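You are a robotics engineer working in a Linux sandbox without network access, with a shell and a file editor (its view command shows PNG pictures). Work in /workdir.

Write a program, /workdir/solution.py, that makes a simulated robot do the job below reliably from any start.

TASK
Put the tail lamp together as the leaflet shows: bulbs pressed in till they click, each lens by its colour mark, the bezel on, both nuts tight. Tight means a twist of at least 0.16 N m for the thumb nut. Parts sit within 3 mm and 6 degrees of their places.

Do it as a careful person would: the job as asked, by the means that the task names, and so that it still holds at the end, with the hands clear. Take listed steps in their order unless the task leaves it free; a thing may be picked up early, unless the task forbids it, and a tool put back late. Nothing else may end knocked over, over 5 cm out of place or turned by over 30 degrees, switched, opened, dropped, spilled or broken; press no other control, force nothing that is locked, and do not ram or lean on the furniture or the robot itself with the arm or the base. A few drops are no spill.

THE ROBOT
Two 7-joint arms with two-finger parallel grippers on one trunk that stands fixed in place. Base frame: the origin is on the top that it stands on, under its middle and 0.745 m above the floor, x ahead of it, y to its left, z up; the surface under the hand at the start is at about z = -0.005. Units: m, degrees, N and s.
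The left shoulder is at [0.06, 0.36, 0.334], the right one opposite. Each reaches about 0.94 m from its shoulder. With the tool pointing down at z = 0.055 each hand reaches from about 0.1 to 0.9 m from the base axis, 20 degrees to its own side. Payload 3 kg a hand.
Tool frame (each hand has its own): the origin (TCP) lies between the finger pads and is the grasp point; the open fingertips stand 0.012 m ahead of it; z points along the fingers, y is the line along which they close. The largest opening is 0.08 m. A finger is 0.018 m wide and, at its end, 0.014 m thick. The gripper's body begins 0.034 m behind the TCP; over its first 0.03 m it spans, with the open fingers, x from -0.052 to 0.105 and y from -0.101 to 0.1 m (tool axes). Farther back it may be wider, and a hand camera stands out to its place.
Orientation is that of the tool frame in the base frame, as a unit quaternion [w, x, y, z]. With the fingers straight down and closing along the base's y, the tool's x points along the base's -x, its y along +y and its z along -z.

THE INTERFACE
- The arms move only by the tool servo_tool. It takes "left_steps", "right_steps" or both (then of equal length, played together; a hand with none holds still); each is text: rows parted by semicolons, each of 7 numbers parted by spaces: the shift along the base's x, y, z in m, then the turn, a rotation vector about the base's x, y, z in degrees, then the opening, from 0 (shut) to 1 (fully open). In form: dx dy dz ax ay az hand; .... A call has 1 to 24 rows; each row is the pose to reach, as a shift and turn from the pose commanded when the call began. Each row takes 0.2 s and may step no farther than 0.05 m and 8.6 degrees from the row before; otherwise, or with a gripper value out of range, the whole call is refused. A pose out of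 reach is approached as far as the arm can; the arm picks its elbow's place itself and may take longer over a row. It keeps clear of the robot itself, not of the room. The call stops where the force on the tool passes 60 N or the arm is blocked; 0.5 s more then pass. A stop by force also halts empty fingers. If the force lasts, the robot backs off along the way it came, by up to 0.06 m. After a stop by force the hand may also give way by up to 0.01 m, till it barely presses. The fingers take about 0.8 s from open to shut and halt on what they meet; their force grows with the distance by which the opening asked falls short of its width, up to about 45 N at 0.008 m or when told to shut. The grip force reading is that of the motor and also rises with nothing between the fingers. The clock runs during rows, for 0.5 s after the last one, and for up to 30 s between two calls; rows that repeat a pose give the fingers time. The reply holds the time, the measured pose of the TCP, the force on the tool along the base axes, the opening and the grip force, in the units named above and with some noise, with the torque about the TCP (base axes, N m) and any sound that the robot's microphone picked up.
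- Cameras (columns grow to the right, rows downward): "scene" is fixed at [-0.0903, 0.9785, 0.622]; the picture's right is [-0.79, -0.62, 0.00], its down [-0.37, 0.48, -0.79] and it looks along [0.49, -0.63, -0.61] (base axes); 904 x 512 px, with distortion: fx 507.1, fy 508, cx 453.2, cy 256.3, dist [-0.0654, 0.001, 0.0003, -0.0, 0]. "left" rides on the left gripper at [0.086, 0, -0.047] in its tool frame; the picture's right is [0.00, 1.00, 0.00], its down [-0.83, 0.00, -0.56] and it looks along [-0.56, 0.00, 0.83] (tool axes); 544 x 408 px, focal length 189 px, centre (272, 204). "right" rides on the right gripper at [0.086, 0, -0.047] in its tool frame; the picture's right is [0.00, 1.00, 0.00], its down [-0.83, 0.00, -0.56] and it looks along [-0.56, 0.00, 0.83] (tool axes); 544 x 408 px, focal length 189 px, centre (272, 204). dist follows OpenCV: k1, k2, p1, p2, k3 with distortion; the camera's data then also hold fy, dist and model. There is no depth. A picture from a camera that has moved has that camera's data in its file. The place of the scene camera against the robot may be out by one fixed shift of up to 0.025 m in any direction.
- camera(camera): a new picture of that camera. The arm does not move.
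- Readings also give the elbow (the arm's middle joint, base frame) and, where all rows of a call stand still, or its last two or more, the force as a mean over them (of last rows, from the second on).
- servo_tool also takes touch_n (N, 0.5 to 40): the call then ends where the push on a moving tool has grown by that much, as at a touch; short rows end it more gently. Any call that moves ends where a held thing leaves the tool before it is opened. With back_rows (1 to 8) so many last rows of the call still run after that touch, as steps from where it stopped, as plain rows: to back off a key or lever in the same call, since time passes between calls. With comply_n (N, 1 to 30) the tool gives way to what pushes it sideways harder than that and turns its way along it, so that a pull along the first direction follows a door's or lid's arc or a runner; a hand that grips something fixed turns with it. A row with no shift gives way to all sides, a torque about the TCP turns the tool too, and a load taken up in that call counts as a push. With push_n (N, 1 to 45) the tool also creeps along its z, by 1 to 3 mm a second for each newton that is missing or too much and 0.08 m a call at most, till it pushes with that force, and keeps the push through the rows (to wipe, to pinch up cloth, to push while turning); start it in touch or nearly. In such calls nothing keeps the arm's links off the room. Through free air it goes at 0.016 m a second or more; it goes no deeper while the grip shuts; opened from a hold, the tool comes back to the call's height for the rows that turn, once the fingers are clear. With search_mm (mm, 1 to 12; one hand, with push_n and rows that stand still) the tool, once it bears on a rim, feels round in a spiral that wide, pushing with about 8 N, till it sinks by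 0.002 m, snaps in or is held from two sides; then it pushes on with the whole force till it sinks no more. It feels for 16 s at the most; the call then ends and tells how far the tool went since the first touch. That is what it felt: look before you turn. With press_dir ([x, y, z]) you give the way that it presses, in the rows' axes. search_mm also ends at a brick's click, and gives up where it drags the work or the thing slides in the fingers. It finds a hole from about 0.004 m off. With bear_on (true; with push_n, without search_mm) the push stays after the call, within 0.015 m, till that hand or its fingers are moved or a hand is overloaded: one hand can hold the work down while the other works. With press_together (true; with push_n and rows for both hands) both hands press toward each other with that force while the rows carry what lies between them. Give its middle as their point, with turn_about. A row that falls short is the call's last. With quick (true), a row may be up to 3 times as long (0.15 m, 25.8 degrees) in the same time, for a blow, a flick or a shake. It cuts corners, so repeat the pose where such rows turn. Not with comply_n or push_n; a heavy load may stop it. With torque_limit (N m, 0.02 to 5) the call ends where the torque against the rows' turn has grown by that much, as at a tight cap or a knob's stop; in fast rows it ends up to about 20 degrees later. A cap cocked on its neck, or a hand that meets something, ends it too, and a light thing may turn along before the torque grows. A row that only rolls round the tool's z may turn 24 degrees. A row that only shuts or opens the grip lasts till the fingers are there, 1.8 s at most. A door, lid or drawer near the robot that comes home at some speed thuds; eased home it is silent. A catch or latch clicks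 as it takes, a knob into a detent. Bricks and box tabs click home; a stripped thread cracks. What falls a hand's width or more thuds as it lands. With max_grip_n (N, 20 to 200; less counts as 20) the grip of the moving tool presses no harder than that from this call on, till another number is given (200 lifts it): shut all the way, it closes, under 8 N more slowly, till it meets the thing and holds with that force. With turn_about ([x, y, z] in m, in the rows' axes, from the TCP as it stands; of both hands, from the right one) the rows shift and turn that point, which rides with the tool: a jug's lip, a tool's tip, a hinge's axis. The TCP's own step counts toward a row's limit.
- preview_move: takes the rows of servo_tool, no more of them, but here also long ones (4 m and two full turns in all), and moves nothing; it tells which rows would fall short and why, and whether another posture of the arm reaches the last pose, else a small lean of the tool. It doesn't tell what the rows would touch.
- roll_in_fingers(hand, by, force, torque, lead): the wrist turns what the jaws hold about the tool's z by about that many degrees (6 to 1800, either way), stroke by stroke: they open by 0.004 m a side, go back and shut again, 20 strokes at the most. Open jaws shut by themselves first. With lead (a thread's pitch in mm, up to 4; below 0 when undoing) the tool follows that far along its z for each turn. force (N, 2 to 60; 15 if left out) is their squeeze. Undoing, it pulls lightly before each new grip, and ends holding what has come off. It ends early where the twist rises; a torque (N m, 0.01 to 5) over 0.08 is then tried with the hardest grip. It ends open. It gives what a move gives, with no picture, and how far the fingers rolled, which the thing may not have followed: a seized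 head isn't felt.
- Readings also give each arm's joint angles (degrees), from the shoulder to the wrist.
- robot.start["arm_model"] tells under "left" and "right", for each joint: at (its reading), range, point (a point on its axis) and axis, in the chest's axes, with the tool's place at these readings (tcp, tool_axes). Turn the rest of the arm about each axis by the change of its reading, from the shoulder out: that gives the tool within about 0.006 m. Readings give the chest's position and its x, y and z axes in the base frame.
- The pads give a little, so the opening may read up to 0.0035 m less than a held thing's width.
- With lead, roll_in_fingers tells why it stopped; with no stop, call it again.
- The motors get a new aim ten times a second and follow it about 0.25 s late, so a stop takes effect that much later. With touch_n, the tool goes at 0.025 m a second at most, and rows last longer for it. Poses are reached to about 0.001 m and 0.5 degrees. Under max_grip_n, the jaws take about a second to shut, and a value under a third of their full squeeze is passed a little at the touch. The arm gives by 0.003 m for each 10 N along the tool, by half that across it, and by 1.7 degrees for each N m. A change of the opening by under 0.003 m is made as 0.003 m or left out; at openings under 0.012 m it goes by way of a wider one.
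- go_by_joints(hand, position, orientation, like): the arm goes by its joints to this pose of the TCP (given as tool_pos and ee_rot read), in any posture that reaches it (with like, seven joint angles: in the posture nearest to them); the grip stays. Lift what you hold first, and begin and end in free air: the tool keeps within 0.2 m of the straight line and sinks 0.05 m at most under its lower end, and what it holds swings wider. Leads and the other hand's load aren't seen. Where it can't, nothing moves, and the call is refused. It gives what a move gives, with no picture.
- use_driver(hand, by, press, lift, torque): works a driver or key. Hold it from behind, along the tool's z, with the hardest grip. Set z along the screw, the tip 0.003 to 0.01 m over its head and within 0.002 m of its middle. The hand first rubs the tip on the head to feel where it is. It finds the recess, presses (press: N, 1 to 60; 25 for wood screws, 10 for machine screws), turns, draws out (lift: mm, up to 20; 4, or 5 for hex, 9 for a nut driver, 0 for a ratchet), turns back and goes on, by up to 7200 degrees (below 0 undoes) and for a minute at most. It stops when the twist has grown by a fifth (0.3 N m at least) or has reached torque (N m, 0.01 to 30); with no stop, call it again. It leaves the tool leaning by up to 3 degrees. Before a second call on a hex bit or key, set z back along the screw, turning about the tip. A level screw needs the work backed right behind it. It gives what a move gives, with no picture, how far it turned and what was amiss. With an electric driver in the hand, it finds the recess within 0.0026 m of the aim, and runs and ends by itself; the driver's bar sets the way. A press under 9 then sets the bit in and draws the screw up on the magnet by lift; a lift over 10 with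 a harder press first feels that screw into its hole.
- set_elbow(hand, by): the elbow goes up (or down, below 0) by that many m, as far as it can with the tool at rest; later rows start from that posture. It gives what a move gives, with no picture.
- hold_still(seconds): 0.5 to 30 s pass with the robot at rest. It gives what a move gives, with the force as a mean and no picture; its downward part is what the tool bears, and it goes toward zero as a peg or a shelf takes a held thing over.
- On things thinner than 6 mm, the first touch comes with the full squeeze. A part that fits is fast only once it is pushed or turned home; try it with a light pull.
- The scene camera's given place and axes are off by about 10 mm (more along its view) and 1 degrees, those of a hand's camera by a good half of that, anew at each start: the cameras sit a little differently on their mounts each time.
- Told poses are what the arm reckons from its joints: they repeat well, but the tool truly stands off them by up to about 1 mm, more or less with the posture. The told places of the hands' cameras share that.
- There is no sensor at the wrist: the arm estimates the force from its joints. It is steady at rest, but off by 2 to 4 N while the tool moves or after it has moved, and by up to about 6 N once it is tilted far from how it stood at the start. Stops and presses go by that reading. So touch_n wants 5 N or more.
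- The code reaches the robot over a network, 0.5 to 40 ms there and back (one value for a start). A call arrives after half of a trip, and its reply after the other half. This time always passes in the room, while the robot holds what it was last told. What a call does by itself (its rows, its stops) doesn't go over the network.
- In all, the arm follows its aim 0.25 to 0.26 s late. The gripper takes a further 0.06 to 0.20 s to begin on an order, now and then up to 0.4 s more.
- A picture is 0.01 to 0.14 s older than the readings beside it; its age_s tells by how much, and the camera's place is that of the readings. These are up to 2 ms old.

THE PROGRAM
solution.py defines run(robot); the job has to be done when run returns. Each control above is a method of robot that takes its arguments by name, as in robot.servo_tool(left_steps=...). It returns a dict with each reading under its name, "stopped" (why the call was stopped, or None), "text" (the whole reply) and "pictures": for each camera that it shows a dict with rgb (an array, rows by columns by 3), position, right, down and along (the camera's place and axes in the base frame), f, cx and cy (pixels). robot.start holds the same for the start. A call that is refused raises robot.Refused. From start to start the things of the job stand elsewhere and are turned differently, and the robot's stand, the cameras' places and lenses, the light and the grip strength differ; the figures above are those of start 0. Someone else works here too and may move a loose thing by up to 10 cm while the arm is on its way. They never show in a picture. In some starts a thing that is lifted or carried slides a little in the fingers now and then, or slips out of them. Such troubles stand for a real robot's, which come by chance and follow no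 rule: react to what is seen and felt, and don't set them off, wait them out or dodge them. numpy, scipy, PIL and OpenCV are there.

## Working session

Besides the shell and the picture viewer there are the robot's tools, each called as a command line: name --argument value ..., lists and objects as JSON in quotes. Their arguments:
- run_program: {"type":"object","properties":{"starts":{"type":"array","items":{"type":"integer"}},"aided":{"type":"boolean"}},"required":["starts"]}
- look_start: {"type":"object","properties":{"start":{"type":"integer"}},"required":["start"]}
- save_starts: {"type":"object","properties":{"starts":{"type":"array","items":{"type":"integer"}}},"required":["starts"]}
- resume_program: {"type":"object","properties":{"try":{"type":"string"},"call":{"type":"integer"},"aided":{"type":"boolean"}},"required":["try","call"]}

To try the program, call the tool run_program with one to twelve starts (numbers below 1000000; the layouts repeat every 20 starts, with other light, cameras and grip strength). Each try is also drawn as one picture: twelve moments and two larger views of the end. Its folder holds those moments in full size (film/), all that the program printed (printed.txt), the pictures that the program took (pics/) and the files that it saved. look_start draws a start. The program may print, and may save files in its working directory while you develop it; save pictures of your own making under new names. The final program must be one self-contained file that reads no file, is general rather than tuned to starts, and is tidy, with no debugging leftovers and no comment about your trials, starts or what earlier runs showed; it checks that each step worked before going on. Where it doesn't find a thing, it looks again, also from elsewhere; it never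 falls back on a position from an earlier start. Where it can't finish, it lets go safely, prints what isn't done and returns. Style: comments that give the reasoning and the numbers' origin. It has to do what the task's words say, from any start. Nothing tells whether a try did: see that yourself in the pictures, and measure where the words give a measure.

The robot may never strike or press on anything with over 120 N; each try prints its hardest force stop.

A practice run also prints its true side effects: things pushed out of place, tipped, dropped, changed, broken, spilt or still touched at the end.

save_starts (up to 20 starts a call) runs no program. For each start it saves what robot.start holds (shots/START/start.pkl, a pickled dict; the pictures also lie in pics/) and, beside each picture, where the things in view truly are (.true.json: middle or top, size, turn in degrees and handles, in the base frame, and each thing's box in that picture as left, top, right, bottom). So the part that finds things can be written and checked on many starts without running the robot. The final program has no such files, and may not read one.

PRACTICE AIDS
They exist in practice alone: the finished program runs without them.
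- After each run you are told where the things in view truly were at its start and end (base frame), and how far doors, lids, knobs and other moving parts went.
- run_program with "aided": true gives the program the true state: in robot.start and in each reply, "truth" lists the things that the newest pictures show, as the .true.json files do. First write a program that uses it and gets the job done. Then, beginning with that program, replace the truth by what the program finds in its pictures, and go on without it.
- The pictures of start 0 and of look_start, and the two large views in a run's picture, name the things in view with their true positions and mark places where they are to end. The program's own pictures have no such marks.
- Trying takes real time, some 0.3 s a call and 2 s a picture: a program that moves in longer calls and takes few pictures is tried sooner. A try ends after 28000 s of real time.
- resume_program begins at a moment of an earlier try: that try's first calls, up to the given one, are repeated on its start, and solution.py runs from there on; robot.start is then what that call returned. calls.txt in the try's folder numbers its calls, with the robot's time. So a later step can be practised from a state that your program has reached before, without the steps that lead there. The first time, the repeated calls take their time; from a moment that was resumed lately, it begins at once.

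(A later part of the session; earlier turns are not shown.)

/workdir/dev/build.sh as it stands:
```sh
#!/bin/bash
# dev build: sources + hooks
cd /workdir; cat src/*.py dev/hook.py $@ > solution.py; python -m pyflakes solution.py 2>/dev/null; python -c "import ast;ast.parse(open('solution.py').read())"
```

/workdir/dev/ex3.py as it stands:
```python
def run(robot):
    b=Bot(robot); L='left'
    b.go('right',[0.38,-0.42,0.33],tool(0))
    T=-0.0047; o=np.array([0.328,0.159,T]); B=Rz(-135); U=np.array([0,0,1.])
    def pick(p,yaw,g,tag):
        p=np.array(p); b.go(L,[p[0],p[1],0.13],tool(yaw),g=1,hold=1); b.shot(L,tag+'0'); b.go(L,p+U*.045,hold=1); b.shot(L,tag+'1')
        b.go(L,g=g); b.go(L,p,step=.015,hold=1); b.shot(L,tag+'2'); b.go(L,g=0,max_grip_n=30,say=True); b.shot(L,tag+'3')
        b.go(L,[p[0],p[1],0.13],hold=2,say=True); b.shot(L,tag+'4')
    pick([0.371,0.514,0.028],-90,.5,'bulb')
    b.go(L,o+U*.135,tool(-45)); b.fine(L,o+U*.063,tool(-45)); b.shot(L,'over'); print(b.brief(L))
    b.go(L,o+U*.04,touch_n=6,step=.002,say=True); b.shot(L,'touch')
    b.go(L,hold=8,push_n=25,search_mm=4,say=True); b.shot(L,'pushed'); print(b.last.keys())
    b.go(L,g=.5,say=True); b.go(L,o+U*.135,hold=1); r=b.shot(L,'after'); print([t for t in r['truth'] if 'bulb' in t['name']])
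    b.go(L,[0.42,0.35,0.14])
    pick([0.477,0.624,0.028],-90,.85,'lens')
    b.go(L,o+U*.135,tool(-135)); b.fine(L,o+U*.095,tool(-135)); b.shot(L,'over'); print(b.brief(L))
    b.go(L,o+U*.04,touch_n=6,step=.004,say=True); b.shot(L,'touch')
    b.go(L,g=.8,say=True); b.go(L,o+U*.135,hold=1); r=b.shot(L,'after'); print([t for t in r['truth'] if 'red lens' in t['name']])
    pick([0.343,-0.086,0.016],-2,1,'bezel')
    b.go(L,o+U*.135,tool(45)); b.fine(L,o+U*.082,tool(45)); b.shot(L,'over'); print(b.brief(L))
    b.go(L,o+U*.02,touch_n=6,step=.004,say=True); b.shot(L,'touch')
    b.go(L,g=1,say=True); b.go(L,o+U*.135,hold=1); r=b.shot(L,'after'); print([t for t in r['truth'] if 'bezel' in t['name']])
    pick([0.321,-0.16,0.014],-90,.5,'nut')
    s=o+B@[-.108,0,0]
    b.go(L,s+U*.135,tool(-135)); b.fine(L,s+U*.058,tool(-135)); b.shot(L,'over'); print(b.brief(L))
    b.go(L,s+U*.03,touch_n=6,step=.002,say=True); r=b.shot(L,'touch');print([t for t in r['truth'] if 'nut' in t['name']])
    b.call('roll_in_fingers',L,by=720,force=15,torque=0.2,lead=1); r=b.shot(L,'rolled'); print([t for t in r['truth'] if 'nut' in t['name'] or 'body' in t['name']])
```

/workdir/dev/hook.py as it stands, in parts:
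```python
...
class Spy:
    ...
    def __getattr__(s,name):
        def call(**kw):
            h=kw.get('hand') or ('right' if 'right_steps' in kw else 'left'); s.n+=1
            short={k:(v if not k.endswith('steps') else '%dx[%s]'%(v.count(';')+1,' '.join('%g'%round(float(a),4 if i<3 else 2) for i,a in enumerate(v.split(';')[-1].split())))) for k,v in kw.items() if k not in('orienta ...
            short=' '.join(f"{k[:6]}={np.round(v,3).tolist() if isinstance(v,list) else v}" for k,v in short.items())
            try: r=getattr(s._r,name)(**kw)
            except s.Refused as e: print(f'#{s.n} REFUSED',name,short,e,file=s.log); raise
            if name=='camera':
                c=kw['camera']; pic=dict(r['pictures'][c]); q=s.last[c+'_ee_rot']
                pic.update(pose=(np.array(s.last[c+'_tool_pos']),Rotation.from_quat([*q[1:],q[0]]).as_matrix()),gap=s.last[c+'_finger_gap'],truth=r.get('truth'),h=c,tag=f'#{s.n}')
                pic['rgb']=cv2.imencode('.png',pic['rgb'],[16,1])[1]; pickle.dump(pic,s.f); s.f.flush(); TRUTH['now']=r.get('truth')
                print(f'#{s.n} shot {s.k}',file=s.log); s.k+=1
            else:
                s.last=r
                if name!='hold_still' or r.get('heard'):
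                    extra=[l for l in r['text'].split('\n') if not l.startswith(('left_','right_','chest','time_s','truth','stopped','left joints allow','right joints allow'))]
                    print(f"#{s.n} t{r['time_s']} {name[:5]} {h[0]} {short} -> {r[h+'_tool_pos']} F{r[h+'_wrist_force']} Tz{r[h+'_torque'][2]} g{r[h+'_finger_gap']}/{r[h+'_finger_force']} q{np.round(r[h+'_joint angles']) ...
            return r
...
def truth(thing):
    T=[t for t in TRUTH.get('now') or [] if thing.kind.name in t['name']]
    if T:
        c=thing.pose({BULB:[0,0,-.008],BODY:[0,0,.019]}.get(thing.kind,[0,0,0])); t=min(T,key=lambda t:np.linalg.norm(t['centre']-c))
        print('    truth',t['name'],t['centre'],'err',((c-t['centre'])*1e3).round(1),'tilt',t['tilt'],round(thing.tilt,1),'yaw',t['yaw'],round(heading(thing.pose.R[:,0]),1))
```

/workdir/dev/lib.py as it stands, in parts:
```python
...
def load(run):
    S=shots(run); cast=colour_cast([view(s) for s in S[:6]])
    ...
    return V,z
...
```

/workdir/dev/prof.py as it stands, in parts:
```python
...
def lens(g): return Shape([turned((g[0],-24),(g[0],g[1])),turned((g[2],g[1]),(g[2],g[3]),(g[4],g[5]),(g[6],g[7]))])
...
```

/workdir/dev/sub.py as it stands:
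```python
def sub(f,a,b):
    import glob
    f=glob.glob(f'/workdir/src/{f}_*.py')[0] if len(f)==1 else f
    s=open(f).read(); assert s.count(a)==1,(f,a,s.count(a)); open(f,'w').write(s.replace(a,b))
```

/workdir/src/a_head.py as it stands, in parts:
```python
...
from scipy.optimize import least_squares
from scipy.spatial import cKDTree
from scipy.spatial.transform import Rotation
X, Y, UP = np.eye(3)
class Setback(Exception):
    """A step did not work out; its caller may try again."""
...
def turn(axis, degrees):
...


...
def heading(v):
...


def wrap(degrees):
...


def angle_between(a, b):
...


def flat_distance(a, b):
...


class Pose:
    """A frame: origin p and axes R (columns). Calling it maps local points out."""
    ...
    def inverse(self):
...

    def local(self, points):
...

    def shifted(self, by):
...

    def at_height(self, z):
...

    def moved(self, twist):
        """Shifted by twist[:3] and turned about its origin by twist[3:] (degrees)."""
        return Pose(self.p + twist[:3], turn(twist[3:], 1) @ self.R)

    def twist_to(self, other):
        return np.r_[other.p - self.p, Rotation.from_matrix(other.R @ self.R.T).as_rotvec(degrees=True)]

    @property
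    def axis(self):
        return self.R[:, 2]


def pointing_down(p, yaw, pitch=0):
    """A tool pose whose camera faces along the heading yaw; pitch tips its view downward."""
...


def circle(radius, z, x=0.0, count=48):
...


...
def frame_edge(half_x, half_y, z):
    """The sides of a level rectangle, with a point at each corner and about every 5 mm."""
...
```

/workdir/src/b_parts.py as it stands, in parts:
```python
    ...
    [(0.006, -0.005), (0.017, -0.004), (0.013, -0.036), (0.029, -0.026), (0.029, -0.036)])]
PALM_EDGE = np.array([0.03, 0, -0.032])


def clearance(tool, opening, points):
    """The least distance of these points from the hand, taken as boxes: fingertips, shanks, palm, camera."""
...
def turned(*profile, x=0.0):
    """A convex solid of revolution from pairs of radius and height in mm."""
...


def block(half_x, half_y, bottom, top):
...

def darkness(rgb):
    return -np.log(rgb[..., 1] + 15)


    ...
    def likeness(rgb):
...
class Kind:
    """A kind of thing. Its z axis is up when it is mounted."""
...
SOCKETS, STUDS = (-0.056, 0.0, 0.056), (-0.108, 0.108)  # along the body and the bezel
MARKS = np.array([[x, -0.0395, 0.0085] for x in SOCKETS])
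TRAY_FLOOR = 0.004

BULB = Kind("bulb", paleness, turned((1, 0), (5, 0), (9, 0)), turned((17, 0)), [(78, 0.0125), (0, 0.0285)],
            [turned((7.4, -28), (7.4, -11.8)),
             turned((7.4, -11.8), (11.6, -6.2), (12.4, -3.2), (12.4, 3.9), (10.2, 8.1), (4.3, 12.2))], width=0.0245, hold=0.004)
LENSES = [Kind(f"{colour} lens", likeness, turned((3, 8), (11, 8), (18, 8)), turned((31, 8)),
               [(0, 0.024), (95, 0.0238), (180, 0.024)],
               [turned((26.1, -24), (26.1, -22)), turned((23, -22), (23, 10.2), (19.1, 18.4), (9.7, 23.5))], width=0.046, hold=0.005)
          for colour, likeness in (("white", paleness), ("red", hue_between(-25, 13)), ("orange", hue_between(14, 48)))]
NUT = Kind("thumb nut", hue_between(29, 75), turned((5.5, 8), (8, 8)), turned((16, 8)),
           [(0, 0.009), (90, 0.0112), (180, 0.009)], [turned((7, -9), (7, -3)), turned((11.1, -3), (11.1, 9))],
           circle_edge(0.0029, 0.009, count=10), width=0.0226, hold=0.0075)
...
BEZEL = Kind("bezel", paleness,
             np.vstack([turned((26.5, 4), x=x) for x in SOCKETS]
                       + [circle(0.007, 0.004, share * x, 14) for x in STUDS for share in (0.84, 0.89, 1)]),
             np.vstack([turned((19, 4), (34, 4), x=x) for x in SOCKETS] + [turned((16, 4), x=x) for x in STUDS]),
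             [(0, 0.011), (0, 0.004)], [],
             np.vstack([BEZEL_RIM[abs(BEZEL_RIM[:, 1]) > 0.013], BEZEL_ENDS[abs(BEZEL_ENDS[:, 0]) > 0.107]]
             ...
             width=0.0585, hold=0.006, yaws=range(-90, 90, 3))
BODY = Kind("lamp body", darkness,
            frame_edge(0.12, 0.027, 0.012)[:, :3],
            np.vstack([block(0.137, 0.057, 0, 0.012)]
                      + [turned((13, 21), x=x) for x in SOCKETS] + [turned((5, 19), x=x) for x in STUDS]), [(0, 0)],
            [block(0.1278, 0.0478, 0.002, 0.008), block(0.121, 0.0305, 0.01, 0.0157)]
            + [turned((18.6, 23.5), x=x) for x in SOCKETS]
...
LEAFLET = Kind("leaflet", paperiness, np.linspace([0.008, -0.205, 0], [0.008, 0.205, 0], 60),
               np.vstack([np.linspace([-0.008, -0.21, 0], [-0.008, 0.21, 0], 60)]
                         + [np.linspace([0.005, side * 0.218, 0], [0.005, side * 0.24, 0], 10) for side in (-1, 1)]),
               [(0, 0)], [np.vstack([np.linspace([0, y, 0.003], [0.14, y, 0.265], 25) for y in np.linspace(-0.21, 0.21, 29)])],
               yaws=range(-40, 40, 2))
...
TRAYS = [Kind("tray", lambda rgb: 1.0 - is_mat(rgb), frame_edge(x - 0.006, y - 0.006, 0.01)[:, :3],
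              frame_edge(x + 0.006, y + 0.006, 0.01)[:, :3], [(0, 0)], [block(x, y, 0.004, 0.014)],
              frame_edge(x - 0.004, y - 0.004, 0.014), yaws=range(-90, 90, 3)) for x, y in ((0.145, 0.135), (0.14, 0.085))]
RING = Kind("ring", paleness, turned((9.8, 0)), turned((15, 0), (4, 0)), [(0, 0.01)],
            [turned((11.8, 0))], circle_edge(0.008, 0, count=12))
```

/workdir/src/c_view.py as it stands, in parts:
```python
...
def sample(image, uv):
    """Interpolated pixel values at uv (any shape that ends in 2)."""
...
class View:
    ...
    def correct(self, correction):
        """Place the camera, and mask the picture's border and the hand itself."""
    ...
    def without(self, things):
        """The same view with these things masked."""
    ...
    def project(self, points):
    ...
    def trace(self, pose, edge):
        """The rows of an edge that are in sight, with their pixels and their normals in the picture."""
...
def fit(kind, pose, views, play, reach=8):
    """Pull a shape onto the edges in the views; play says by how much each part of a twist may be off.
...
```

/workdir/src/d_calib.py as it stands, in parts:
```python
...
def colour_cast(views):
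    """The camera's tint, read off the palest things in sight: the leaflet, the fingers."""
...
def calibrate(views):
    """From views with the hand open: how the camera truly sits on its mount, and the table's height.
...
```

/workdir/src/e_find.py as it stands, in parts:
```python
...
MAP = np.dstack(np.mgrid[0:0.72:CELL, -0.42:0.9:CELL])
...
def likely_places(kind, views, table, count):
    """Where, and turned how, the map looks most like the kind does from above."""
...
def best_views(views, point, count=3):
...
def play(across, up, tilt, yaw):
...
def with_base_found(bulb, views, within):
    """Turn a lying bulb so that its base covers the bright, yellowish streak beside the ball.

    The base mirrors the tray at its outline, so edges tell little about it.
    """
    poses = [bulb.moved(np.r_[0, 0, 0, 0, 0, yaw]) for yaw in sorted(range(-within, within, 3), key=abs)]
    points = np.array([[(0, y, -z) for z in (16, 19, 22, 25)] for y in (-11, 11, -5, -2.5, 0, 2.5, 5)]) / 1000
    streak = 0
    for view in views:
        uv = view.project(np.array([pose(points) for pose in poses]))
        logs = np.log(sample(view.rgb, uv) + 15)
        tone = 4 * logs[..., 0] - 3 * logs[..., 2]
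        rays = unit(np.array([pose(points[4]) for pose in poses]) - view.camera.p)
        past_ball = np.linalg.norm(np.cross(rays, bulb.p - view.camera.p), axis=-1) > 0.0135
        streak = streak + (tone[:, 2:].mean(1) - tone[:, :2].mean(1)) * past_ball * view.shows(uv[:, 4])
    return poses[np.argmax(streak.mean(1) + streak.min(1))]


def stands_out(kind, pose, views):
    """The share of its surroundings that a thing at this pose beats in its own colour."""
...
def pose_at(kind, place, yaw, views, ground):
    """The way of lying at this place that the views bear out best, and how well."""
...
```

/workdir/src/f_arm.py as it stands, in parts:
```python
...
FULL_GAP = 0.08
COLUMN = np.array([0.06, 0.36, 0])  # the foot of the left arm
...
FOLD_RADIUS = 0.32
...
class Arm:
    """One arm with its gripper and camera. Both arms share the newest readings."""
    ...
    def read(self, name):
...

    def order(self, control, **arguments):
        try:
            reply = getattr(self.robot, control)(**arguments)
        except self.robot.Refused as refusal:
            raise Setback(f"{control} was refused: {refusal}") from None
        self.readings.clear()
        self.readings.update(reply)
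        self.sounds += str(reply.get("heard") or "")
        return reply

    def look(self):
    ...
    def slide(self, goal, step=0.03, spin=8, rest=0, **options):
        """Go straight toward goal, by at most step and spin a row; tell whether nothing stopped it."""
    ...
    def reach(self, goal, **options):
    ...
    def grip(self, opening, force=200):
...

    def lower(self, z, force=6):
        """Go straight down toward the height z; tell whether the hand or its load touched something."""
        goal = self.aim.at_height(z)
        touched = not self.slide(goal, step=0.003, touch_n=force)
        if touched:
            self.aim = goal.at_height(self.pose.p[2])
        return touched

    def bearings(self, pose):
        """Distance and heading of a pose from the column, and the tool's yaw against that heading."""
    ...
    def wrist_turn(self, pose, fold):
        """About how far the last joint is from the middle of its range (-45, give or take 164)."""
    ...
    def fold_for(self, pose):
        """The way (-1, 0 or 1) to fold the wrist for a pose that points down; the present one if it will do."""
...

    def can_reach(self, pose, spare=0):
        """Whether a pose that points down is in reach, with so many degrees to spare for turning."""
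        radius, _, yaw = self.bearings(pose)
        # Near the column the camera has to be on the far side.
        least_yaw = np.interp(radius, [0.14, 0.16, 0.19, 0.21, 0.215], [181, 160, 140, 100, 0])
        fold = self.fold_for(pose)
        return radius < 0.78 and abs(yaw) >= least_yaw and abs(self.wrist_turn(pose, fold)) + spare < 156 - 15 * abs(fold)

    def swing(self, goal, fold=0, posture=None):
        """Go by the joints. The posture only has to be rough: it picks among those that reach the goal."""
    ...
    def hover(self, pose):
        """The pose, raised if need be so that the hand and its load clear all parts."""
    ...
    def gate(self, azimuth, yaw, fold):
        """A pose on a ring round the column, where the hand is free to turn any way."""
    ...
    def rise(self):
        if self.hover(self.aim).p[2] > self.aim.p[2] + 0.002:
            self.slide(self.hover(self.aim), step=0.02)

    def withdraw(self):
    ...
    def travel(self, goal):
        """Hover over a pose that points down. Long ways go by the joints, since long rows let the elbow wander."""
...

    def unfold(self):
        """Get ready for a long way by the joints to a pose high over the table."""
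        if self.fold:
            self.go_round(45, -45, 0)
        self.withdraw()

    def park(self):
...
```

```bash
cd /workdir && cp -r src src_v1 && python3 - <<'E'
exec(open('dev/sub.py').read())
sub('b','''def darkness(rgb):
    return -np.log(rgb[..., 1] + 15)
''','''def blueness(rgb):
    return np.clip(4 * np.log((rgb[..., 2] + 10) / (rgb[..., 1] + 10)), -1, 1)
''')
sub('b','''BODY = Kind("lamp body", darkness,
            frame_edge(0.12, 0.027, 0.012)[:, :3],
            np.vstack([block(0.137, 0.057, 0, 0.012)]
                      + [turned((13, 21), x=x) for x in SOCKETS] + [turned((5, 19), x=x) for x in STUDS]), [(0, 0)],
''','''BODY = Kind("lamp body", blueness,  # its flange, which no part covers
            np.vstack([np.linspace([-0.122, y, 0.008], [0.122, y, 0.008]) for y in (-0.043, -0.038, 0.038, 0.043)]),
            frame_edge(0.137, 0.057, 0.008)[:, :3], [(0, 0)],
''')
sub('f','''        if self.hover(self.aim).p[2] > self.aim.p[2] + 0.002:
            self.slide(self.hover(self.aim), step=0.02)
''','''        goal = self.hover(self.aim)
        if goal.p[2] > self.aim.p[2] + 0.002:
            self.slide(goal, step=0.02)
        # A push leaves the commanded pose deeper than the tool stood; in free air the two agree again.
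        if np.linalg.norm(self.pose.p - self.aim.p) > 0.0015:
            self.aim = self.pose
            self.slide(goal)
''')
E
cat > src/g_bench.py <<'E'


# ---------------------------------------------------------------- what is known of the table

# How many there are of each part; the large come first, so that no detail of theirs is taken for a small one.
PARTS = {**dict.fromkeys(LENSES, 1), BEZEL: 1, NUT: 2, BULB: 3}
CREDIBLE = 0.42  # the least share of a shape that pictures have to bear out; clutter gives up to about 0.4


@dataclass(eq=False)
class Thing:
    kind: Kind
    pose: Pose

    def carried_by(self, frame):
        return Thing(self.kind, frame * self.pose)

    @property
    def points(self):
        return self.pose(np.vstack(self.kind.solids))

    @property
    def top(self):
        return self.points[:, 2].max()

    @property
    def tilt(self):
        return angle_between(self.pose.axis, UP)


class Bench:
    """The table's height and the things on it, as last seen."""

    def __init__(self, table):
        self.table = table
        self.leaflet = self.body = None
        self.views, self.lens_order, self.trays, self.rings, self.loose = [], [], [], [], []
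        self.mounted = []  # their poses count from the body

    def update(self, views, held=None):
        """Find everything anew in views of the whole table."""
        self.leaflet = self.best_match(LEAFLET, views)
        # The leaflet shows pictures of all the parts, which must not be taken for them.
        self.views = [view.without([self.leaflet]) for view in views]
        self.trays = [self.best_match(kind, self.views) for kind in TRAYS]
        self.find_body()
        self.loose = []
        for kind, count in PARTS.items():
            missing = count - sum(thing.kind is kind for thing in (*self.mounted, held) if thing)
            self.loose += self.sightings(kind)[:missing] if missing else []
        # A standing bulb hides its ring.
        self.rings = self.sightings(RING) + [Thing(RING, thing.pose.at_height(self.trays[0].top))
                                             for thing in self.loose if thing.kind is BULB and thing.tilt < 45]

    def best_match(self, kind, views):
        fits = []
        for place, yaw, score in likely_places(kind, views, self.table, 3):
            pose = Pose([*place, self.table], turn(UP, yaw))
            pose, support = fit(kind, pose, best_views(views, pose.p), play(0.004, 0.0005, 0.1, 2))
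            fits.append((pose, score * support))
        if not fits:
            raise Setback(f"the {kind.name} is not to be seen")
        return Thing(kind, max(fits, key=lambda found: found[1])[0])

    def ground(self, place):
        on_tray = any((abs(tray.pose.local([*place[:2], 0])) < tray.kind.inside.max(0))[:2].all() for tray in self.trays)
        return self.table + TRAY_FLOOR * on_tray

    def lamp(self, pose=None):
        """The body and the parts on it."""
        return [thing.carried_by(pose or self.body) for thing in (Thing(BODY, Pose()), *self.mounted)]

    def obstacles(self, but=None):
        things = [self.leaflet, *self.trays, *self.rings, *self.loose, *([] if but and but.kind is BODY else self.lamp())]
        return np.vstack([thing.points for thing in things if thing is not but])

    def fit_body(self, pose, views):
        for slack in (1, 0.3):
            bare = [view.without(self.lamp(pose)[1:]) for view in best_views(views, pose.p) or views]
            pose, support = fit(BODY, pose, bare, play(0.003, 0.001, 0.2, 1.5) * slack)
        return pose, support

    def mark_colours(self, pose):
        """For each colour mark, how much it is like each lens. From behind, the body's ridge hides the marks."""
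        marks = []
        for mark in pose(MARKS):
            colours = [sample(view.rgb, view.project(mark + circle(0.002, 0))).mean(0)
                       for view in best_views(self.views, mark, 6) if pose.local(view.camera.p)[1] < 0.5 * view.camera.p[2]]
            marks.append(np.median(colours, 0) if colours else np.zeros(3))
        return np.transpose([kind.likeness(np.array(marks)) for kind in LENSES])

    def find_body(self):
        """Its shape is the same from both ends; the colour marks, along one side, tell which is which."""
        fits = [self.fit_body(Pose([*place, self.table], turn(UP, yaw)), self.views)
                for place, yaw, _ in likely_places(BODY, self.views, self.table, 3)]
        pose, support = max(fits, key=lambda found: found[1], default=(None, 0))
        if support < CREDIBLE:
            raise Setback("the lamp body is not to be seen")
        ways = pose, pose * Pose(R=turn(UP, 180))
        if self.body:
            self.body = max(ways, key=lambda way: way.R[:, 0] @ self.body.R[:, 0])
            return
        readings = [(np.trace(colours[:, order]), way, [LENSES[i] for i in order])
                    for way, colours in zip(ways, map(self.mark_colours, ways))
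                    for order in itertools.permutations(range(3))]
        print('marks', np.round([r[0] for r in readings], 2), 'support', round(support, 2))  # dbg
        _, self.body, self.lens_order = max(readings, key=lambda reading: reading[0])

    def follow_body(self, view):
        pose, support = self.fit_body(self.body, [view])
        print('  body', round(support, 2), (self.body.twist_to(pose) * [1e3, 1e3, 1e3, 1, 1, 1]).round(1))  # dbg
        if support < CREDIBLE:
            raise Setback("the lamp body is not where it was")
        self.body = pose

    def sightings(self, kind):
        """Things of this kind in the views, the surest first, apart from where something else is known to be."""
        taken = np.vstack([self.body(np.outer(SOCKETS + STUDS, X))] + [
            thing.pose(thing.kind.inside) for thing in self.loose + self.lamp()[1:]])
        found = [pose_at(kind, place, yaw, self.views, self.ground(place))
                 for place, yaw, _ in likely_places(kind, self.views, self.table, 16 if kind.width < 0.03 else 6)
                 if flat_distance(taken, place).min() > 0.01 and flat_distance(COLUMN, place) > 0.14]
        found.sort(key=lambda sighting: -sighting[1])
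        print('  sight', kind.name, [(round(float(s), 2), p.p.round(4).tolist(), round(angle_between(p.axis, UP))) for p, s in found if s > 0.3])  # dbg
        return [Thing(kind, pose) for pose, score in found if score > CREDIBLE]

    def follow(self, thing, view):
        """Place a loose thing anew. One view does not tell its height, so that is kept."""
        pose, support = fit(thing.kind.outline, thing.pose, [view], play(0.004, 0.0002, 0.2, 2))
        print('  follow', round(support, 2), (thing.pose.twist_to(pose)[:3] * 1e3).round(1))  # dbg
        if support < CREDIBLE:
            raise Setback(f"the {thing.kind.name} is not where it was")
        thing.pose = with_base_found(pose, [view], 12) if thing.kind is BULB and thing.tilt > 45 else pose

    def is_filled(self, seat, views):
        """Whether the views show the part on its seat, within the task's 3 mm and 6 degrees."""
        part = seat.carried_by(self.body)
        taller = [thing for thing in self.lamp()[1:] if thing.top > part.top - 0.001]
        views = [view.without(taller) for view in best_views(views, part.pose.p) or views]
        pose, support = fit(part.kind.outline, part.pose, views, play(0.002, 0.0005, 0.5, 1))
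        print('  filled', round(support, 2), round(stands_out(part.kind, pose, views), 2), ((self.body.local(pose.p) - seat.pose.p) * 1e3).round(1), round(angle_between(pose.axis, UP), 1))  # dbg
        truth(part)  # dbg
        return support > CREDIBLE and np.linalg.norm(pose.p - part.pose.p) < 0.003 and angle_between(pose.axis, UP) < 6

    def open_spot(self, column):
        """A place on or between the trays, well away from all things and in easy reach from this column."""
        spots = MAP[::5, ::5].reshape(-1, 2)
        spots = spots[Delaunay(np.vstack([tray.points[:, :2] for tray in self.trays])).find_simplex(spots) >= 0]
        spots = np.c_[spots, np.full(len(spots), self.table)]
        spots = spots[(self.leaflet.pose.local(spots)[:, 0] < -HAND_RADIUS) & (flat_distance(spots, column) > FOLD_RADIUS)]
        room = cKDTree(self.obstacles()[:, :2]).query(spots[:, :2])[0]
        print('  spot', room.max())  # dbg
        return spots[np.argmax(np.minimum(room, 0.06) - 0.02 * flat_distance(spots, column))]

    def roomy_place(self):
        """The nearest pose of the body at which the hand clears the column and the leaflet at all seats."""
        others = np.vstack([thing.points for thing in (self.leaflet, *self.trays, *self.loose)])
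        twists = np.mgrid[-12:13, -12:13, 0:1, 0:1, 0:1, -15:16].reshape(6, -1).T * [0.01, 0.01, 0, 0, 0, 5]
        for twist in twists[np.argsort(np.linalg.norm(twists * [1, 1, 0, 0, 0, 0.0016], axis=1))]:
            seats = self.body.moved(twist)(np.outer(SOCKETS + STUDS, X))
            # The column is 0.11 in radius; at the palm's height the leaflet has leant back by 0.03 at least.
            room = min(flat_distance(seats, COLUMN).min() - 0.11, 0.03 - self.leaflet.pose.local(seats)[:, 0].max())
            if room < HAND_RADIUS + 0.005 * twist.any():
                continue
            way = [self.body.moved(share * twist) for share in (0.3, 0.6, 1) if twist.any()]
            if not any((abs(pose.local(others)) < [0.133, 0.053, 0.05]).all(1).any() for pose in way):  # 5 mm all round
                return self.body.moved(twist)
        raise Setback("there is no room to work on the lamp body")
E
cat > src/h_job.py <<'E'


# ---------------------------------------------------------------- the job

# Where the left hand looks from: azimuth and radius round its column, yaw and pitch.
STATIONS = [(60, 0.38, 0, 25), (25, 0.38, 0, 25), (-10, 0.35, 0, 30), (-45, 0.38, 0, 25), (-62, 0.58, 0, 25), (-50, 0.35, 80, 0)]
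# For each part: the height of its origin when it is mounted, how far above that it is clear of the lamp,
# and how far above it may stand once it has found its seat, before it is pressed or screwed home.
SEATS = {BULB: (0.044, 0.02, 0.005), **dict.fromkeys(LENSES, (0.04, 0.047, 0.004)),
         BEZEL: (0.023, 0.05, 0.003), NUT: (0.036, 0.018, 0.008)}
THREAD_PITCH = 0.001  # M6
TIGHT = 0.25          # the task's 0.16 N m and the noise of the arm's estimate
TRIES = 8             # for each part


def seat_of(kind, x=0.0):
    return Thing(kind, Pose([x, 0, SEATS[kind][0]]))


@dataclass
class Grasp:
    pose: Pose
    width: float
    cost: float = 0.0        # how much worse than the ideal it is, as a loss of clearance
    makeshift: bool = False  # good only for moving the thing into the open
    opening: float = 0.0
    merit: float = 0.0


def grasps_for(thing):
    """The ways to take a thing from above."""
    kind, top = thing.kind, thing.pose.p + thing.kind.hold * UP
    if not kind.is_round:
        return [Grasp(pointing_down(top, heading(thing.pose.R[:, 0]) + yaw), kind.width) for yaw in (0, 180)]
    if not 45 < thing.tilt < 135:
        return [Grasp(pointing_down(top, yaw), kind.width) for yaw in range(0, 360, 10)]
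    # The other hand gets at a lying bulb's base only where that points away from the camera. Between
    # a ring and the rim any grasp has to do: with the fingertips above those, or from end to end.
    foot = heading(-thing.pose.axis)
    along = turn(UP, foot) @ X
    return ([Grasp(pointing_down(top - back * along, foot + skew), kind.width, abs(skew) / 8000 + back / 3)
             for skew in range(-20, 21, 5) for back in (0, 0.002, 0.004)]
            + [Grasp(pointing_down(top + up * UP, foot + way + skew), kind.width, 0.005 + abs(skew) / 4e4 + up / 6, True)
               for way in (0, 180) for skew in range(-40, 41, 10) for up in (0, 0.0065)]
            + [Grasp(pointing_down(top + 0.008 * along, foot + way), 0.04, 0.005, True) for way in (-90, 90)])


class Fitter:
    def __init__(self, robot):
        readings = dict(robot.start)
        self.left, self.right = Arm(robot, "left", readings), Arm(robot, "right", readings)
        self.bench = None
        self.held = None    # the part in the left hand; its pose counts from the tool
        self.source = None  # the tool's pose where that was picked up

    # ---- looking round

    def tour(self, offset):
        """Views of the whole table; the offset moves the stations on by so many degrees."""
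        arm = self.left
        arm.unfold()
        views = []
        for azimuth, radius, yaw, pitch in STATIONS:
            arm.swing(pointing_down(arm.column + turn(UP, azimuth + offset) @ [radius, 0, 0.24], azimuth + yaw, pitch))
            views.append(arm.look().without([self.held.carried_by(arm.pose)] if self.held else []))
        return views

    def survey(self, offset):
        """Look the table over. The first time, the same views calibrate the camera."""
        self.right.park()
        views = self.tour(offset)
        if not self.bench:
            cast = colour_cast(views)
            for view in views:
                view.rgb /= cast
            correction, table = calibrate(views)
            for view in views:
                view.correct(correction)
            self.left.cast, self.left.correction, self.bench = cast, correction, Bench(table)
        self.bench.update(views, self.held)

    # ---- picking up and putting down

    def plan_grasp(self, thing):
        """The grasp that leaves the hand most room, up to the 5 mm that cover the errors of sight and arm."""
        arm, obstacles = self.left, self.bench.obstacles(but=thing)
        obstacles = obstacles[np.argsort(flat_distance(obstacles, thing.pose.p))[:3000]]
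        options = []
        for grasp, spare in itertools.product(grasps_for(thing), (0.016, 0.007)):
            if arm.can_reach(grasp.pose):
                room = min(clearance(grasp.pose, grasp.width + spare, obstacles), 0.005)
                merit = room + 5 * min(room - 0.001, 0) + spare / 10 - grasp.cost - arm.strain(grasp.pose) / 2e5
                options.append(replace(grasp, opening=grasp.width + spare, merit=merit))
        if not options:
            raise Setback(f"the {thing.kind.name} is out of reach")
        return max(options, key=lambda option: option.merit)

    def take_hold(self, thing):
        """Close the left hand on a thing, looking twice on the way down: someone may move it."""
        arm, name = self.left, thing.kind.name
        grasp = self.plan_grasp(thing)
        arm.grip(grasp.opening)
        arm.travel(grasp.pose)
        self.bench.follow(thing, arm.look())
        grasp = self.plan_grasp(thing)
        print('  grasp', round(grasp.merit * 1e3, 1), round(grasp.cost * 1e3, 1), grasp.makeshift, np.round(arm.bearings(grasp.pose), 3))  # dbg
        arm.travel(grasp.pose)
        arm.grip(grasp.opening)
        if arm.lower(thing.top + 0.02):
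            raise Setback(f"something is in the way to the {name}")
        before = thing.pose.p
        self.bench.follow(thing, arm.look())
        truth(thing)  # dbg
        goal = grasp.pose.shifted(thing.pose.p - before)
        arm.reach(goal.at_height(arm.aim.p[2]))
        if arm.lower(goal.p[2]) and arm.pose.p[2] > goal.p[2] + 0.002:
            raise Setback(f"the fingers met something beside the {name}")
        arm.grip(0, 30)
        if abs(arm.gap - grasp.width) > 0.004:
            arm.grip(grasp.opening)
            raise Setback(f"the fingers missed the {name}")
        return grasp

    def fetch(self, kind):
        """Get the handiest part of this kind into the left hand, upright."""
        arm = self.left
        things = [thing for thing in self.bench.loose if thing.kind is kind]
        if not things:
            raise Setback(f"no {kind.name} is to be seen")
        thing = max(things, key=lambda thing: self.plan_grasp(thing).merit)
        grasp = self.take_hold(thing)
        self.bench.loose.remove(thing)
        self.held, self.source = thing.carried_by(arm.pose.inverse()), arm.aim
        self.held.pose.p[1] = 0  # the jaws centre it
        arm.rise()
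        self.feel_grip()
        if grasp.makeshift:
            # Lay it so that the wrist is as far from its limits now as at the proper grasp.
            spot, skew = self.bench.open_spot(COLUMN), wrap(heading(thing.pose.axis) - heading(arm.aim.R[:, 0]))
            self.put_down(pointing_down(spot, heading(spot - COLUMN) - 45 - skew / 2))
            raise Setback(f"the {kind.name} had to be moved into the open")
        if thing.tilt > 45:
            self.stand_up()

    def put_down(self, pose):
        self.left.set_down(pose.at_height(self.bench.table))
        self.held = None

    def feel_grip(self):
        if self.left.gap < self.held.kind.width / 2:
            name, self.held = self.held.kind.name, None
            raise Setback(f"the {name} has slipped out of the fingers")

    def see_grip(self):
        """See how the part sits in the fingers, since it may slide; return the view with the part masked."""
        view = self.left.look()
        self.feel_grip()
        part = self.held.carried_by(view.tool)
        pose, support = fit(part.kind, part.pose, [view], play(0.001, 0.002, 6 if part.kind is BULB else 0.5, 1))
        self.held.pose = view.tool.inverse() * pose
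        print('  held', round(support, 2), (self.held.pose.p * 1e3).round(1), np.degrees(self.held.pose.axis[:2]).round(1))  # dbg
        truth(Thing(part.kind, pose))  # dbg
        return view.without([self.held.carried_by(view.tool)])

    def stand_up(self):
        """The right hand holds a lying bulb's base like a vice, while the left swings round the ball to its top."""
        left, right = self.left, self.right
        # Midway between the arms, and high enough for an upright palm. A lying bulb's base dips by 12 degrees.
        ball, down = np.array([0.36, 0.05, 0.24]), turn(X, 12) @ -Y
        left.unfold()
        left.swing(pointing_down(ball, -90))
        # The jaws may or may not have squared a bulb that they took askew.
        skew = -(left.aim * self.held.pose).axis[0] / 2
        vice = Pose(ball + 0.027 * down + 0.022 * skew * X, np.c_[-X, np.cross(down, X), -down])
        right.grip(0.032)
        right.swing(vice.shifted(0.06 * down), posture=[26, 21, -5, 153, 113, 101, -84])
        try:
            self.see_grip()
            left.reach(left.aim.shifted(ball - left.aim(self.held.pose.p)))
            right.reach(vice, step=0.005, touch_n=8)
            right.take_over(left, BULB_BASE)
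            self.held = None
            left.reach(pointing_down(ball - BULB.hold * down, -90, -78) * Pose(R=turn(X, -np.degrees(skew))))
            left.take_over(right, BULB.width)
            self.held = Thing(BULB, Pose(BULB.hold * UP, turn(Y, 180)))
        finally:
            right.slide(vice.shifted(0.06 * down), step=0.01)
        right.park()
        left.swing(left.gate(-45, -45, 0).at_height(0.18))

    def make_room(self):
        """Lift the bare body to a better place, if it lies too near the column or the leaflet to work on."""
        arm, bench = self.left, self.bench
        goal = bench.roomy_place()
        if np.allclose(bench.body.twist_to(goal), 0):
            return
        print('  move body', bench.body.twist_to(goal))  # dbg
        body = Thing(BODY, bench.body)
        self.take_hold(body)
        try:
            arm.reach(arm.aim.shifted(0.01 * UP), step=0.004)
            arm.reach(goal * body.pose.inverse() * arm.aim, step=0.008, spin=4)
        finally:
            arm.slide(arm.aim.at_height(bench.table + BODY.hold), step=0.003)
            arm.let_go()
        bench.body = goal
        bench.follow_body(arm.look())

    # ---- mounting

    def tool_over(self, seat):
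        """The tool's pose that has the held part, or else its own middle, on the seat.

        The jaws close across the body, where they miss the neighbours; of the two ways the easier is taken.
        """
        place = self.bench.body * seat.pose
        lengthwise = heading(place.R[:, 0])
        tool = min((pointing_down(place.p, lengthwise + yaw) for yaw in (0, 180)), key=self.left.strain)
        if not self.held:
            return tool.shifted(seat.kind.hold * UP)
        part = tool * self.held.pose
        skew = 0 if seat.kind.is_round else wrap(2 * (lengthwise - heading(part.R[:, 0]))) / 2
        tool = tool.moved(np.r_[0, 0, 0, np.degrees(np.cross(part.axis, UP)) + skew * UP])
        return tool.shifted(place.p - tool(self.held.pose.p))

    def line_up(self, seat):
        """Bring the part over its seat. Both are in the same picture, so the camera's errors mostly cancel."""
        arm = self.left
        arm.travel(self.tool_over(seat))
        for _ in range(2):
            self.bench.follow_body(self.see_grip())
            truth(Thing(BODY, self.bench.body))  # dbg
            goal = self.tool_over(seat)
            arm.reach(goal.shifted(SEATS[seat.kind][1] * UP), step=0.01)
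        return goal

    def insert(self, seat):
        """Lower the held part into its seat. If it stops high, press a little; then feel round for the hole."""
        arm, goal = self.left, self.line_up(seat)
        deep_enough = goal.p[2] + SEATS[seat.kind][2]
        arm.sounds = ""
        arm.lower(goal.p[2] - 0.004)
        print('  short', round((arm.pose.p[2] - goal.p[2]) * 1e3, 1), 'off', ((arm.pose.p - goal.p)[:2] * 1e3).round(1))  # dbg
        for search in ({}, {"search_mm": 4}):
            self.feel_grip()
            if arm.pose.p[2] > deep_enough:
                arm.slide(arm.aim, rest=7, push_n=10, **search)
                print('  short', search, round((arm.pose.p[2] - goal.p[2]) * 1e3, 1), 'off', (goal.local(arm.pose.p)[:2] * 1e3).round(1))  # dbg
        if arm.pose.p[2] > deep_enough:
            raise Setback(f"the {seat.kind.name} did not find its seat")

    def press_home(self, seat):
        """Press on the bulb's top with the shut fingers, which can't cant it as a grip can, till it clicks."""
        arm = self.left
        arm.travel(self.tool_over(seat))
        arm.grip(0)
        if not arm.lower(seat.carried_by(self.bench.body).top + 0.005):
            raise Setback("there is no bulb in the socket")
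        for _ in range(9):
            if "snap" in arm.sounds or "click" in arm.sounds:
                print('  click at', arm.read("wrist_force")[2])  # dbg
                arm.rise()
                arm.grip(FULL_GAP / 2)
                return
            # The arm gives 0.3 mm a newton, so a step adds 7 N; a push fit takes 42 N at the most.
            if arm.read("wrist_force")[2] < 49:
                arm.slide(arm.aim.shifted(-0.002 * UP), step=0.001)
        raise Setback("the bulb did not click")

    def screw_down(self, seat):
        """Turn the nut in strokes of 96 degrees, following the thread, until it resists twice running."""
        arm, lowest = self.left, self.tool_over(seat)
        if not self.held:
            arm.grip(NUT.width + 0.008)
            arm.travel(lowest)
            arm.lower(lowest.p[2] + 0.002)
            arm.grip(0)
        middle, stops = Pose(arm.aim.p, lowest.R), 0
        for _ in range(36):  # 22 make the 6 mm of thread
            middle = middle.at_height(max(middle.p[2] - THREAD_PITCH * 96 / 360, lowest.p[2]))
            turned_through = arm.slide(middle.turned(-48), spin=12, torque_limit=TIGHT)
            stops = 0 if turned_through else stops + 1
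            arm.grip(NUT.width + 0.008)
            self.held = None
            if stops == 2:
                print('  strokes', _)  # dbg
                return
            arm.reach(middle.turned(48), spin=20)
            arm.grip(0)
            if arm.gap < NUT.width / 2:
                break
        arm.grip(NUT.width + 0.008)
        raise Setback("the nut did not come tight")

    def mount(self, seat, afresh):
        """Fit one part. After a setback it may be on its seat already."""
        arm, bench = self.left, self.bench
        print('==', seat.kind.name)  # dbg
        if not self.held and (afresh or not bench.is_filled(seat, bench.views)):
            if not bench.mounted:
                self.make_room()
            self.fetch(seat.kind)
        if self.held:
            self.insert(seat)
        if seat.kind is NUT:
            self.screw_down(seat)
        if self.held:
            arm.let_go()
            self.held = None
        if seat.kind is BULB:
            self.press_home(seat)
        arm.travel(self.tool_over(seat))
        view = arm.look()
        bench.follow_body(view)
        if not bench.is_filled(seat, [view]):
            raise Setback(f"the {seat.kind.name} is not seen on its seat")
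        bench.mounted.append(seat)

    # ---- the whole

    def free_hands(self, both):
        """Set down what the right hand was left with, and on request the left hand's part."""
        left, right = self.left, self.right
        if right.is_holding:
            left.park()
            spot = self.bench.open_spot(right.column)
            right.set_down(pointing_down(spot, heading(spot - right.column)))
        if not left.is_holding:
            self.held = None
        if self.held and both:
            self.put_down(self.source)

    def to_do(self):
        """The empty seats, in the leaflet's order."""
        seats = ([seat_of(BULB, x) for x in SOCKETS] + [seat_of(*lens) for lens in zip(self.bench.lens_order, SOCKETS)]
                 + [seat_of(BEZEL)] + [seat_of(NUT, x) for x in STUDS])
        return seats[len(self.bench.mounted):]

    def work(self):
        """Fit part after part. Any setback leads to a fresh look at everything, from other places in turn."""
        for arm in (self.right, self.left):
            arm.slide(arm.aim.at_height(max(arm.aim.p[2], 0.32)))  # over the leaflet's top
        setbacks = 0
        while setbacks < TRIES:
            try:
                self.free_hands(both=setbacks % 2 == 0)
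                self.survey(offset=4 * (setbacks % 3))
                for seat in self.to_do():
                    self.mount(seat, afresh=not setbacks)
                    setbacks = 0
                return
            except Setback as why:
                print(f"Setback: {why}.")
                setbacks += 1
                if setbacks == 5: break  # dbg

    def finish(self):
        """Let go, get the hands clear and tell what is left undone."""
        for step in (lambda: self.free_hands(both=True), self.right.park, self.left.park):
            try:
                step()
            except Setback as why:
                print(f"Setback: {why}.")
        done = [seat.kind for seat in self.bench.mounted] if self.bench else []
        undone = [f"{count - done.count(kind)} {kind.name}" for kind, count in PARTS.items() if done.count(kind) < count]
        print(f"Not fitted: {', '.join(undone)}." if undone else "The tail lamp is assembled.")


def run(robot):
    fitter = Fitter(robot)
    try:
        fitter.work()
    finally:
        fitter.finish()
E
python3 - <<'E'
exec(open('dev/sub.py').read())
sub('a','from scipy.spatial import cKDTree','from scipy.spatial import Delaunay, cKDTree')
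sub('a','''    def twist_to(self''','''    def turned(self, degrees):
        return Pose(self.p, turn(UP, degrees) @ self.R)

    def twist_to(self''')
sub('e','bulb.moved(np.r_[0, 0, 0, 0, 0, yaw])','bulb.turned(yaw)')
sub('b','PALM_EDGE = np.array([0.03, 0, -0.032])\n','PALM_EDGE = np.array([0.03, 0, -0.032])\nHAND_RADIUS = 0.115  # of palm and camera round the tool\'s axis\n')
sub('b','TRAY_FLOOR = 0.004\n','TRAY_FLOOR = 0.004\nBULB_BASE = 0.0148  # its diameter\n')
sub('f','''    def order(self''','''    @property
    def is_holding(self):
        return self.opening == 0 and self.gap > 0.004

    def order(self''')
sub('f','''    def lower(self''','''    def take_over(self, other, width):
        """Close on what the other hand holds, which lets go only once this one feels the right width."""
        opening = self.opening
        self.grip(0, 28)
        if abs(self.gap - width) > 0.004:
            self.grip(opening)
            raise Setback(f"the {self.side} hand missed what the other holds")
        other.grip(other.gap + 0.012)

    def lower(self''')
sub('f','''    def can_reach(self, pose, spare=0):
        """Whether a pose that points down is in reach, with so many degrees to spare for turning."""
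''','''    def strain(self, pose):
        return abs(self.wrist_turn(pose, self.fold_for(pose)))

    def can_reach(self, pose):
        """Whether a pose that points down is in reach."""
''')
sub('f','''        fold = self.fold_for(pose)
        return radius < 0.78 and abs(yaw) >= least_yaw and abs(self.wrist_turn(pose, fold)) + spare < 156 - 15 * abs(fold)
''','''        return radius < 0.78 and abs(yaw) >= least_yaw and self.strain(pose) < 156 - 15 * abs(self.fold_for(pose))
''')
sub('f','''    def unfold(self''','''    def let_go(self):
        self.grip(self.gap + 0.01)
        self.rise()

    def set_down(self, pose):
        """Lower what the hand holds toward a pose until it touches, and leave it there."""
        self.travel(pose)
        self.lower(pose.p[2])
        self.let_go()

    def unfold(self''')
E
bash dev/build.sh; cat > dev/t.py <<'E'
exec(open('dev/lib.py').read())
import io,contextlib
for r in sorted(glob.glob('runs/014_start*')):
    V,z=load(r); b=Bench(z); t=time.process_time()
    with contextlib.redirect_stdout(io.StringIO()): b.update(V[:6])
    print(r[-3:],round(time.process_time()-t,1),len(b.loose),len(b.rings),b.trays[0].pose.p,b.open_spot(COLUMN),b.body.twist_to(b.roomy_place()))
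E
python3 dev/t.py | paste - -
```

```text
  spot 0.07805698639778554	100 11.9 9 3 [ 0.284  0.634 -0.007] [ 0.26   0.11  -0.005] [  0.02   0.     0.     0.    -0.   -10.  ]
  spot 0.10816543488302095	101 12.0 9 3 [ 0.289  0.637 -0.011] [ 0.26   0.11  -0.009] [  0.04   0.     0.     0.    -0.   -35.  ]
  spot 0.1004488354036082	102 12.5 9 3 [ 0.283  0.543 -0.005] [ 0.26   0.11  -0.004] [  0.02   0.     0.    -0.     0.   -45.  ]
  spot 0.10863169755363099	103 12.6 9 3 [ 0.287  0.554 -0.002] [ 0.26   0.11  -0.002] [0. 0. 0. 0. 0. 0.]
  spot 0.10511969430486373	104 12.1 9 3 [ 0.342  0.492 -0.005] [ 0.2    0.03  -0.007] [0. 0. 0. 0. 0. 0.]
  spot 0.0869066555307515	105 11.4 9 3 [ 0.431  0.541 -0.006] [ 0.38   0.35  -0.005] [0. 0. 0. 0. 0. 0.]
  spot 0.1189495865029861	106 10.5 9 3 [ 0.33   0.437 -0.004] [ 0.18  -0.01  -0.005] [0. 0. 0. 0. 0. 0.]
  spot 0.11031891923303407	107 11.4 9 3 [ 0.421  0.442 -0.005] [ 0.36   0.24  -0.004] [0. 0. 0. 0. 0. 0.]
  spot 0.12164903305352763	108 11.8 9 3 [ 0.307  0.63  -0.009] [ 0.26   0.11  -0.009] [  0.04  -0.01   0.     0.    -0.   -35.  ]
  spot 0.07350916526065265	109 12.1 9 3 [ 0.261  0.628 -0.004] [ 0.18   0.06  -0.004] [-0.01  0.    0.    0.    0.    5.  ]
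```

```bash
cd /workdir && python3 - <<'E'
exec(open('dev/sub.py').read())
sub('h','''        if thing.tilt > 45:
            self.stand_up()
''','')
sub('h','into the left hand, upright.','into the left hand.')
sub('h','''        if self.held:
            self.insert(seat)
''','''        if self.held:
            if self.held.tilt < 135:
                self.stand_up()
            self.insert(seat)
''')
sub('h','''            goal = self.tool_over(seat)
            arm.reach(goal.shifted''','''            goal = self.tool_over(seat)
            if self.held.tilt < 165:  # leaning more, the palm would meet the neighbours
                self.put_down(self.source)
                raise Setback(f"the {seat.kind.name} sat askew in the fingers")
            arm.reach(goal.shifted''')
E
bash dev/build.sh
```

```text
(no output)
```

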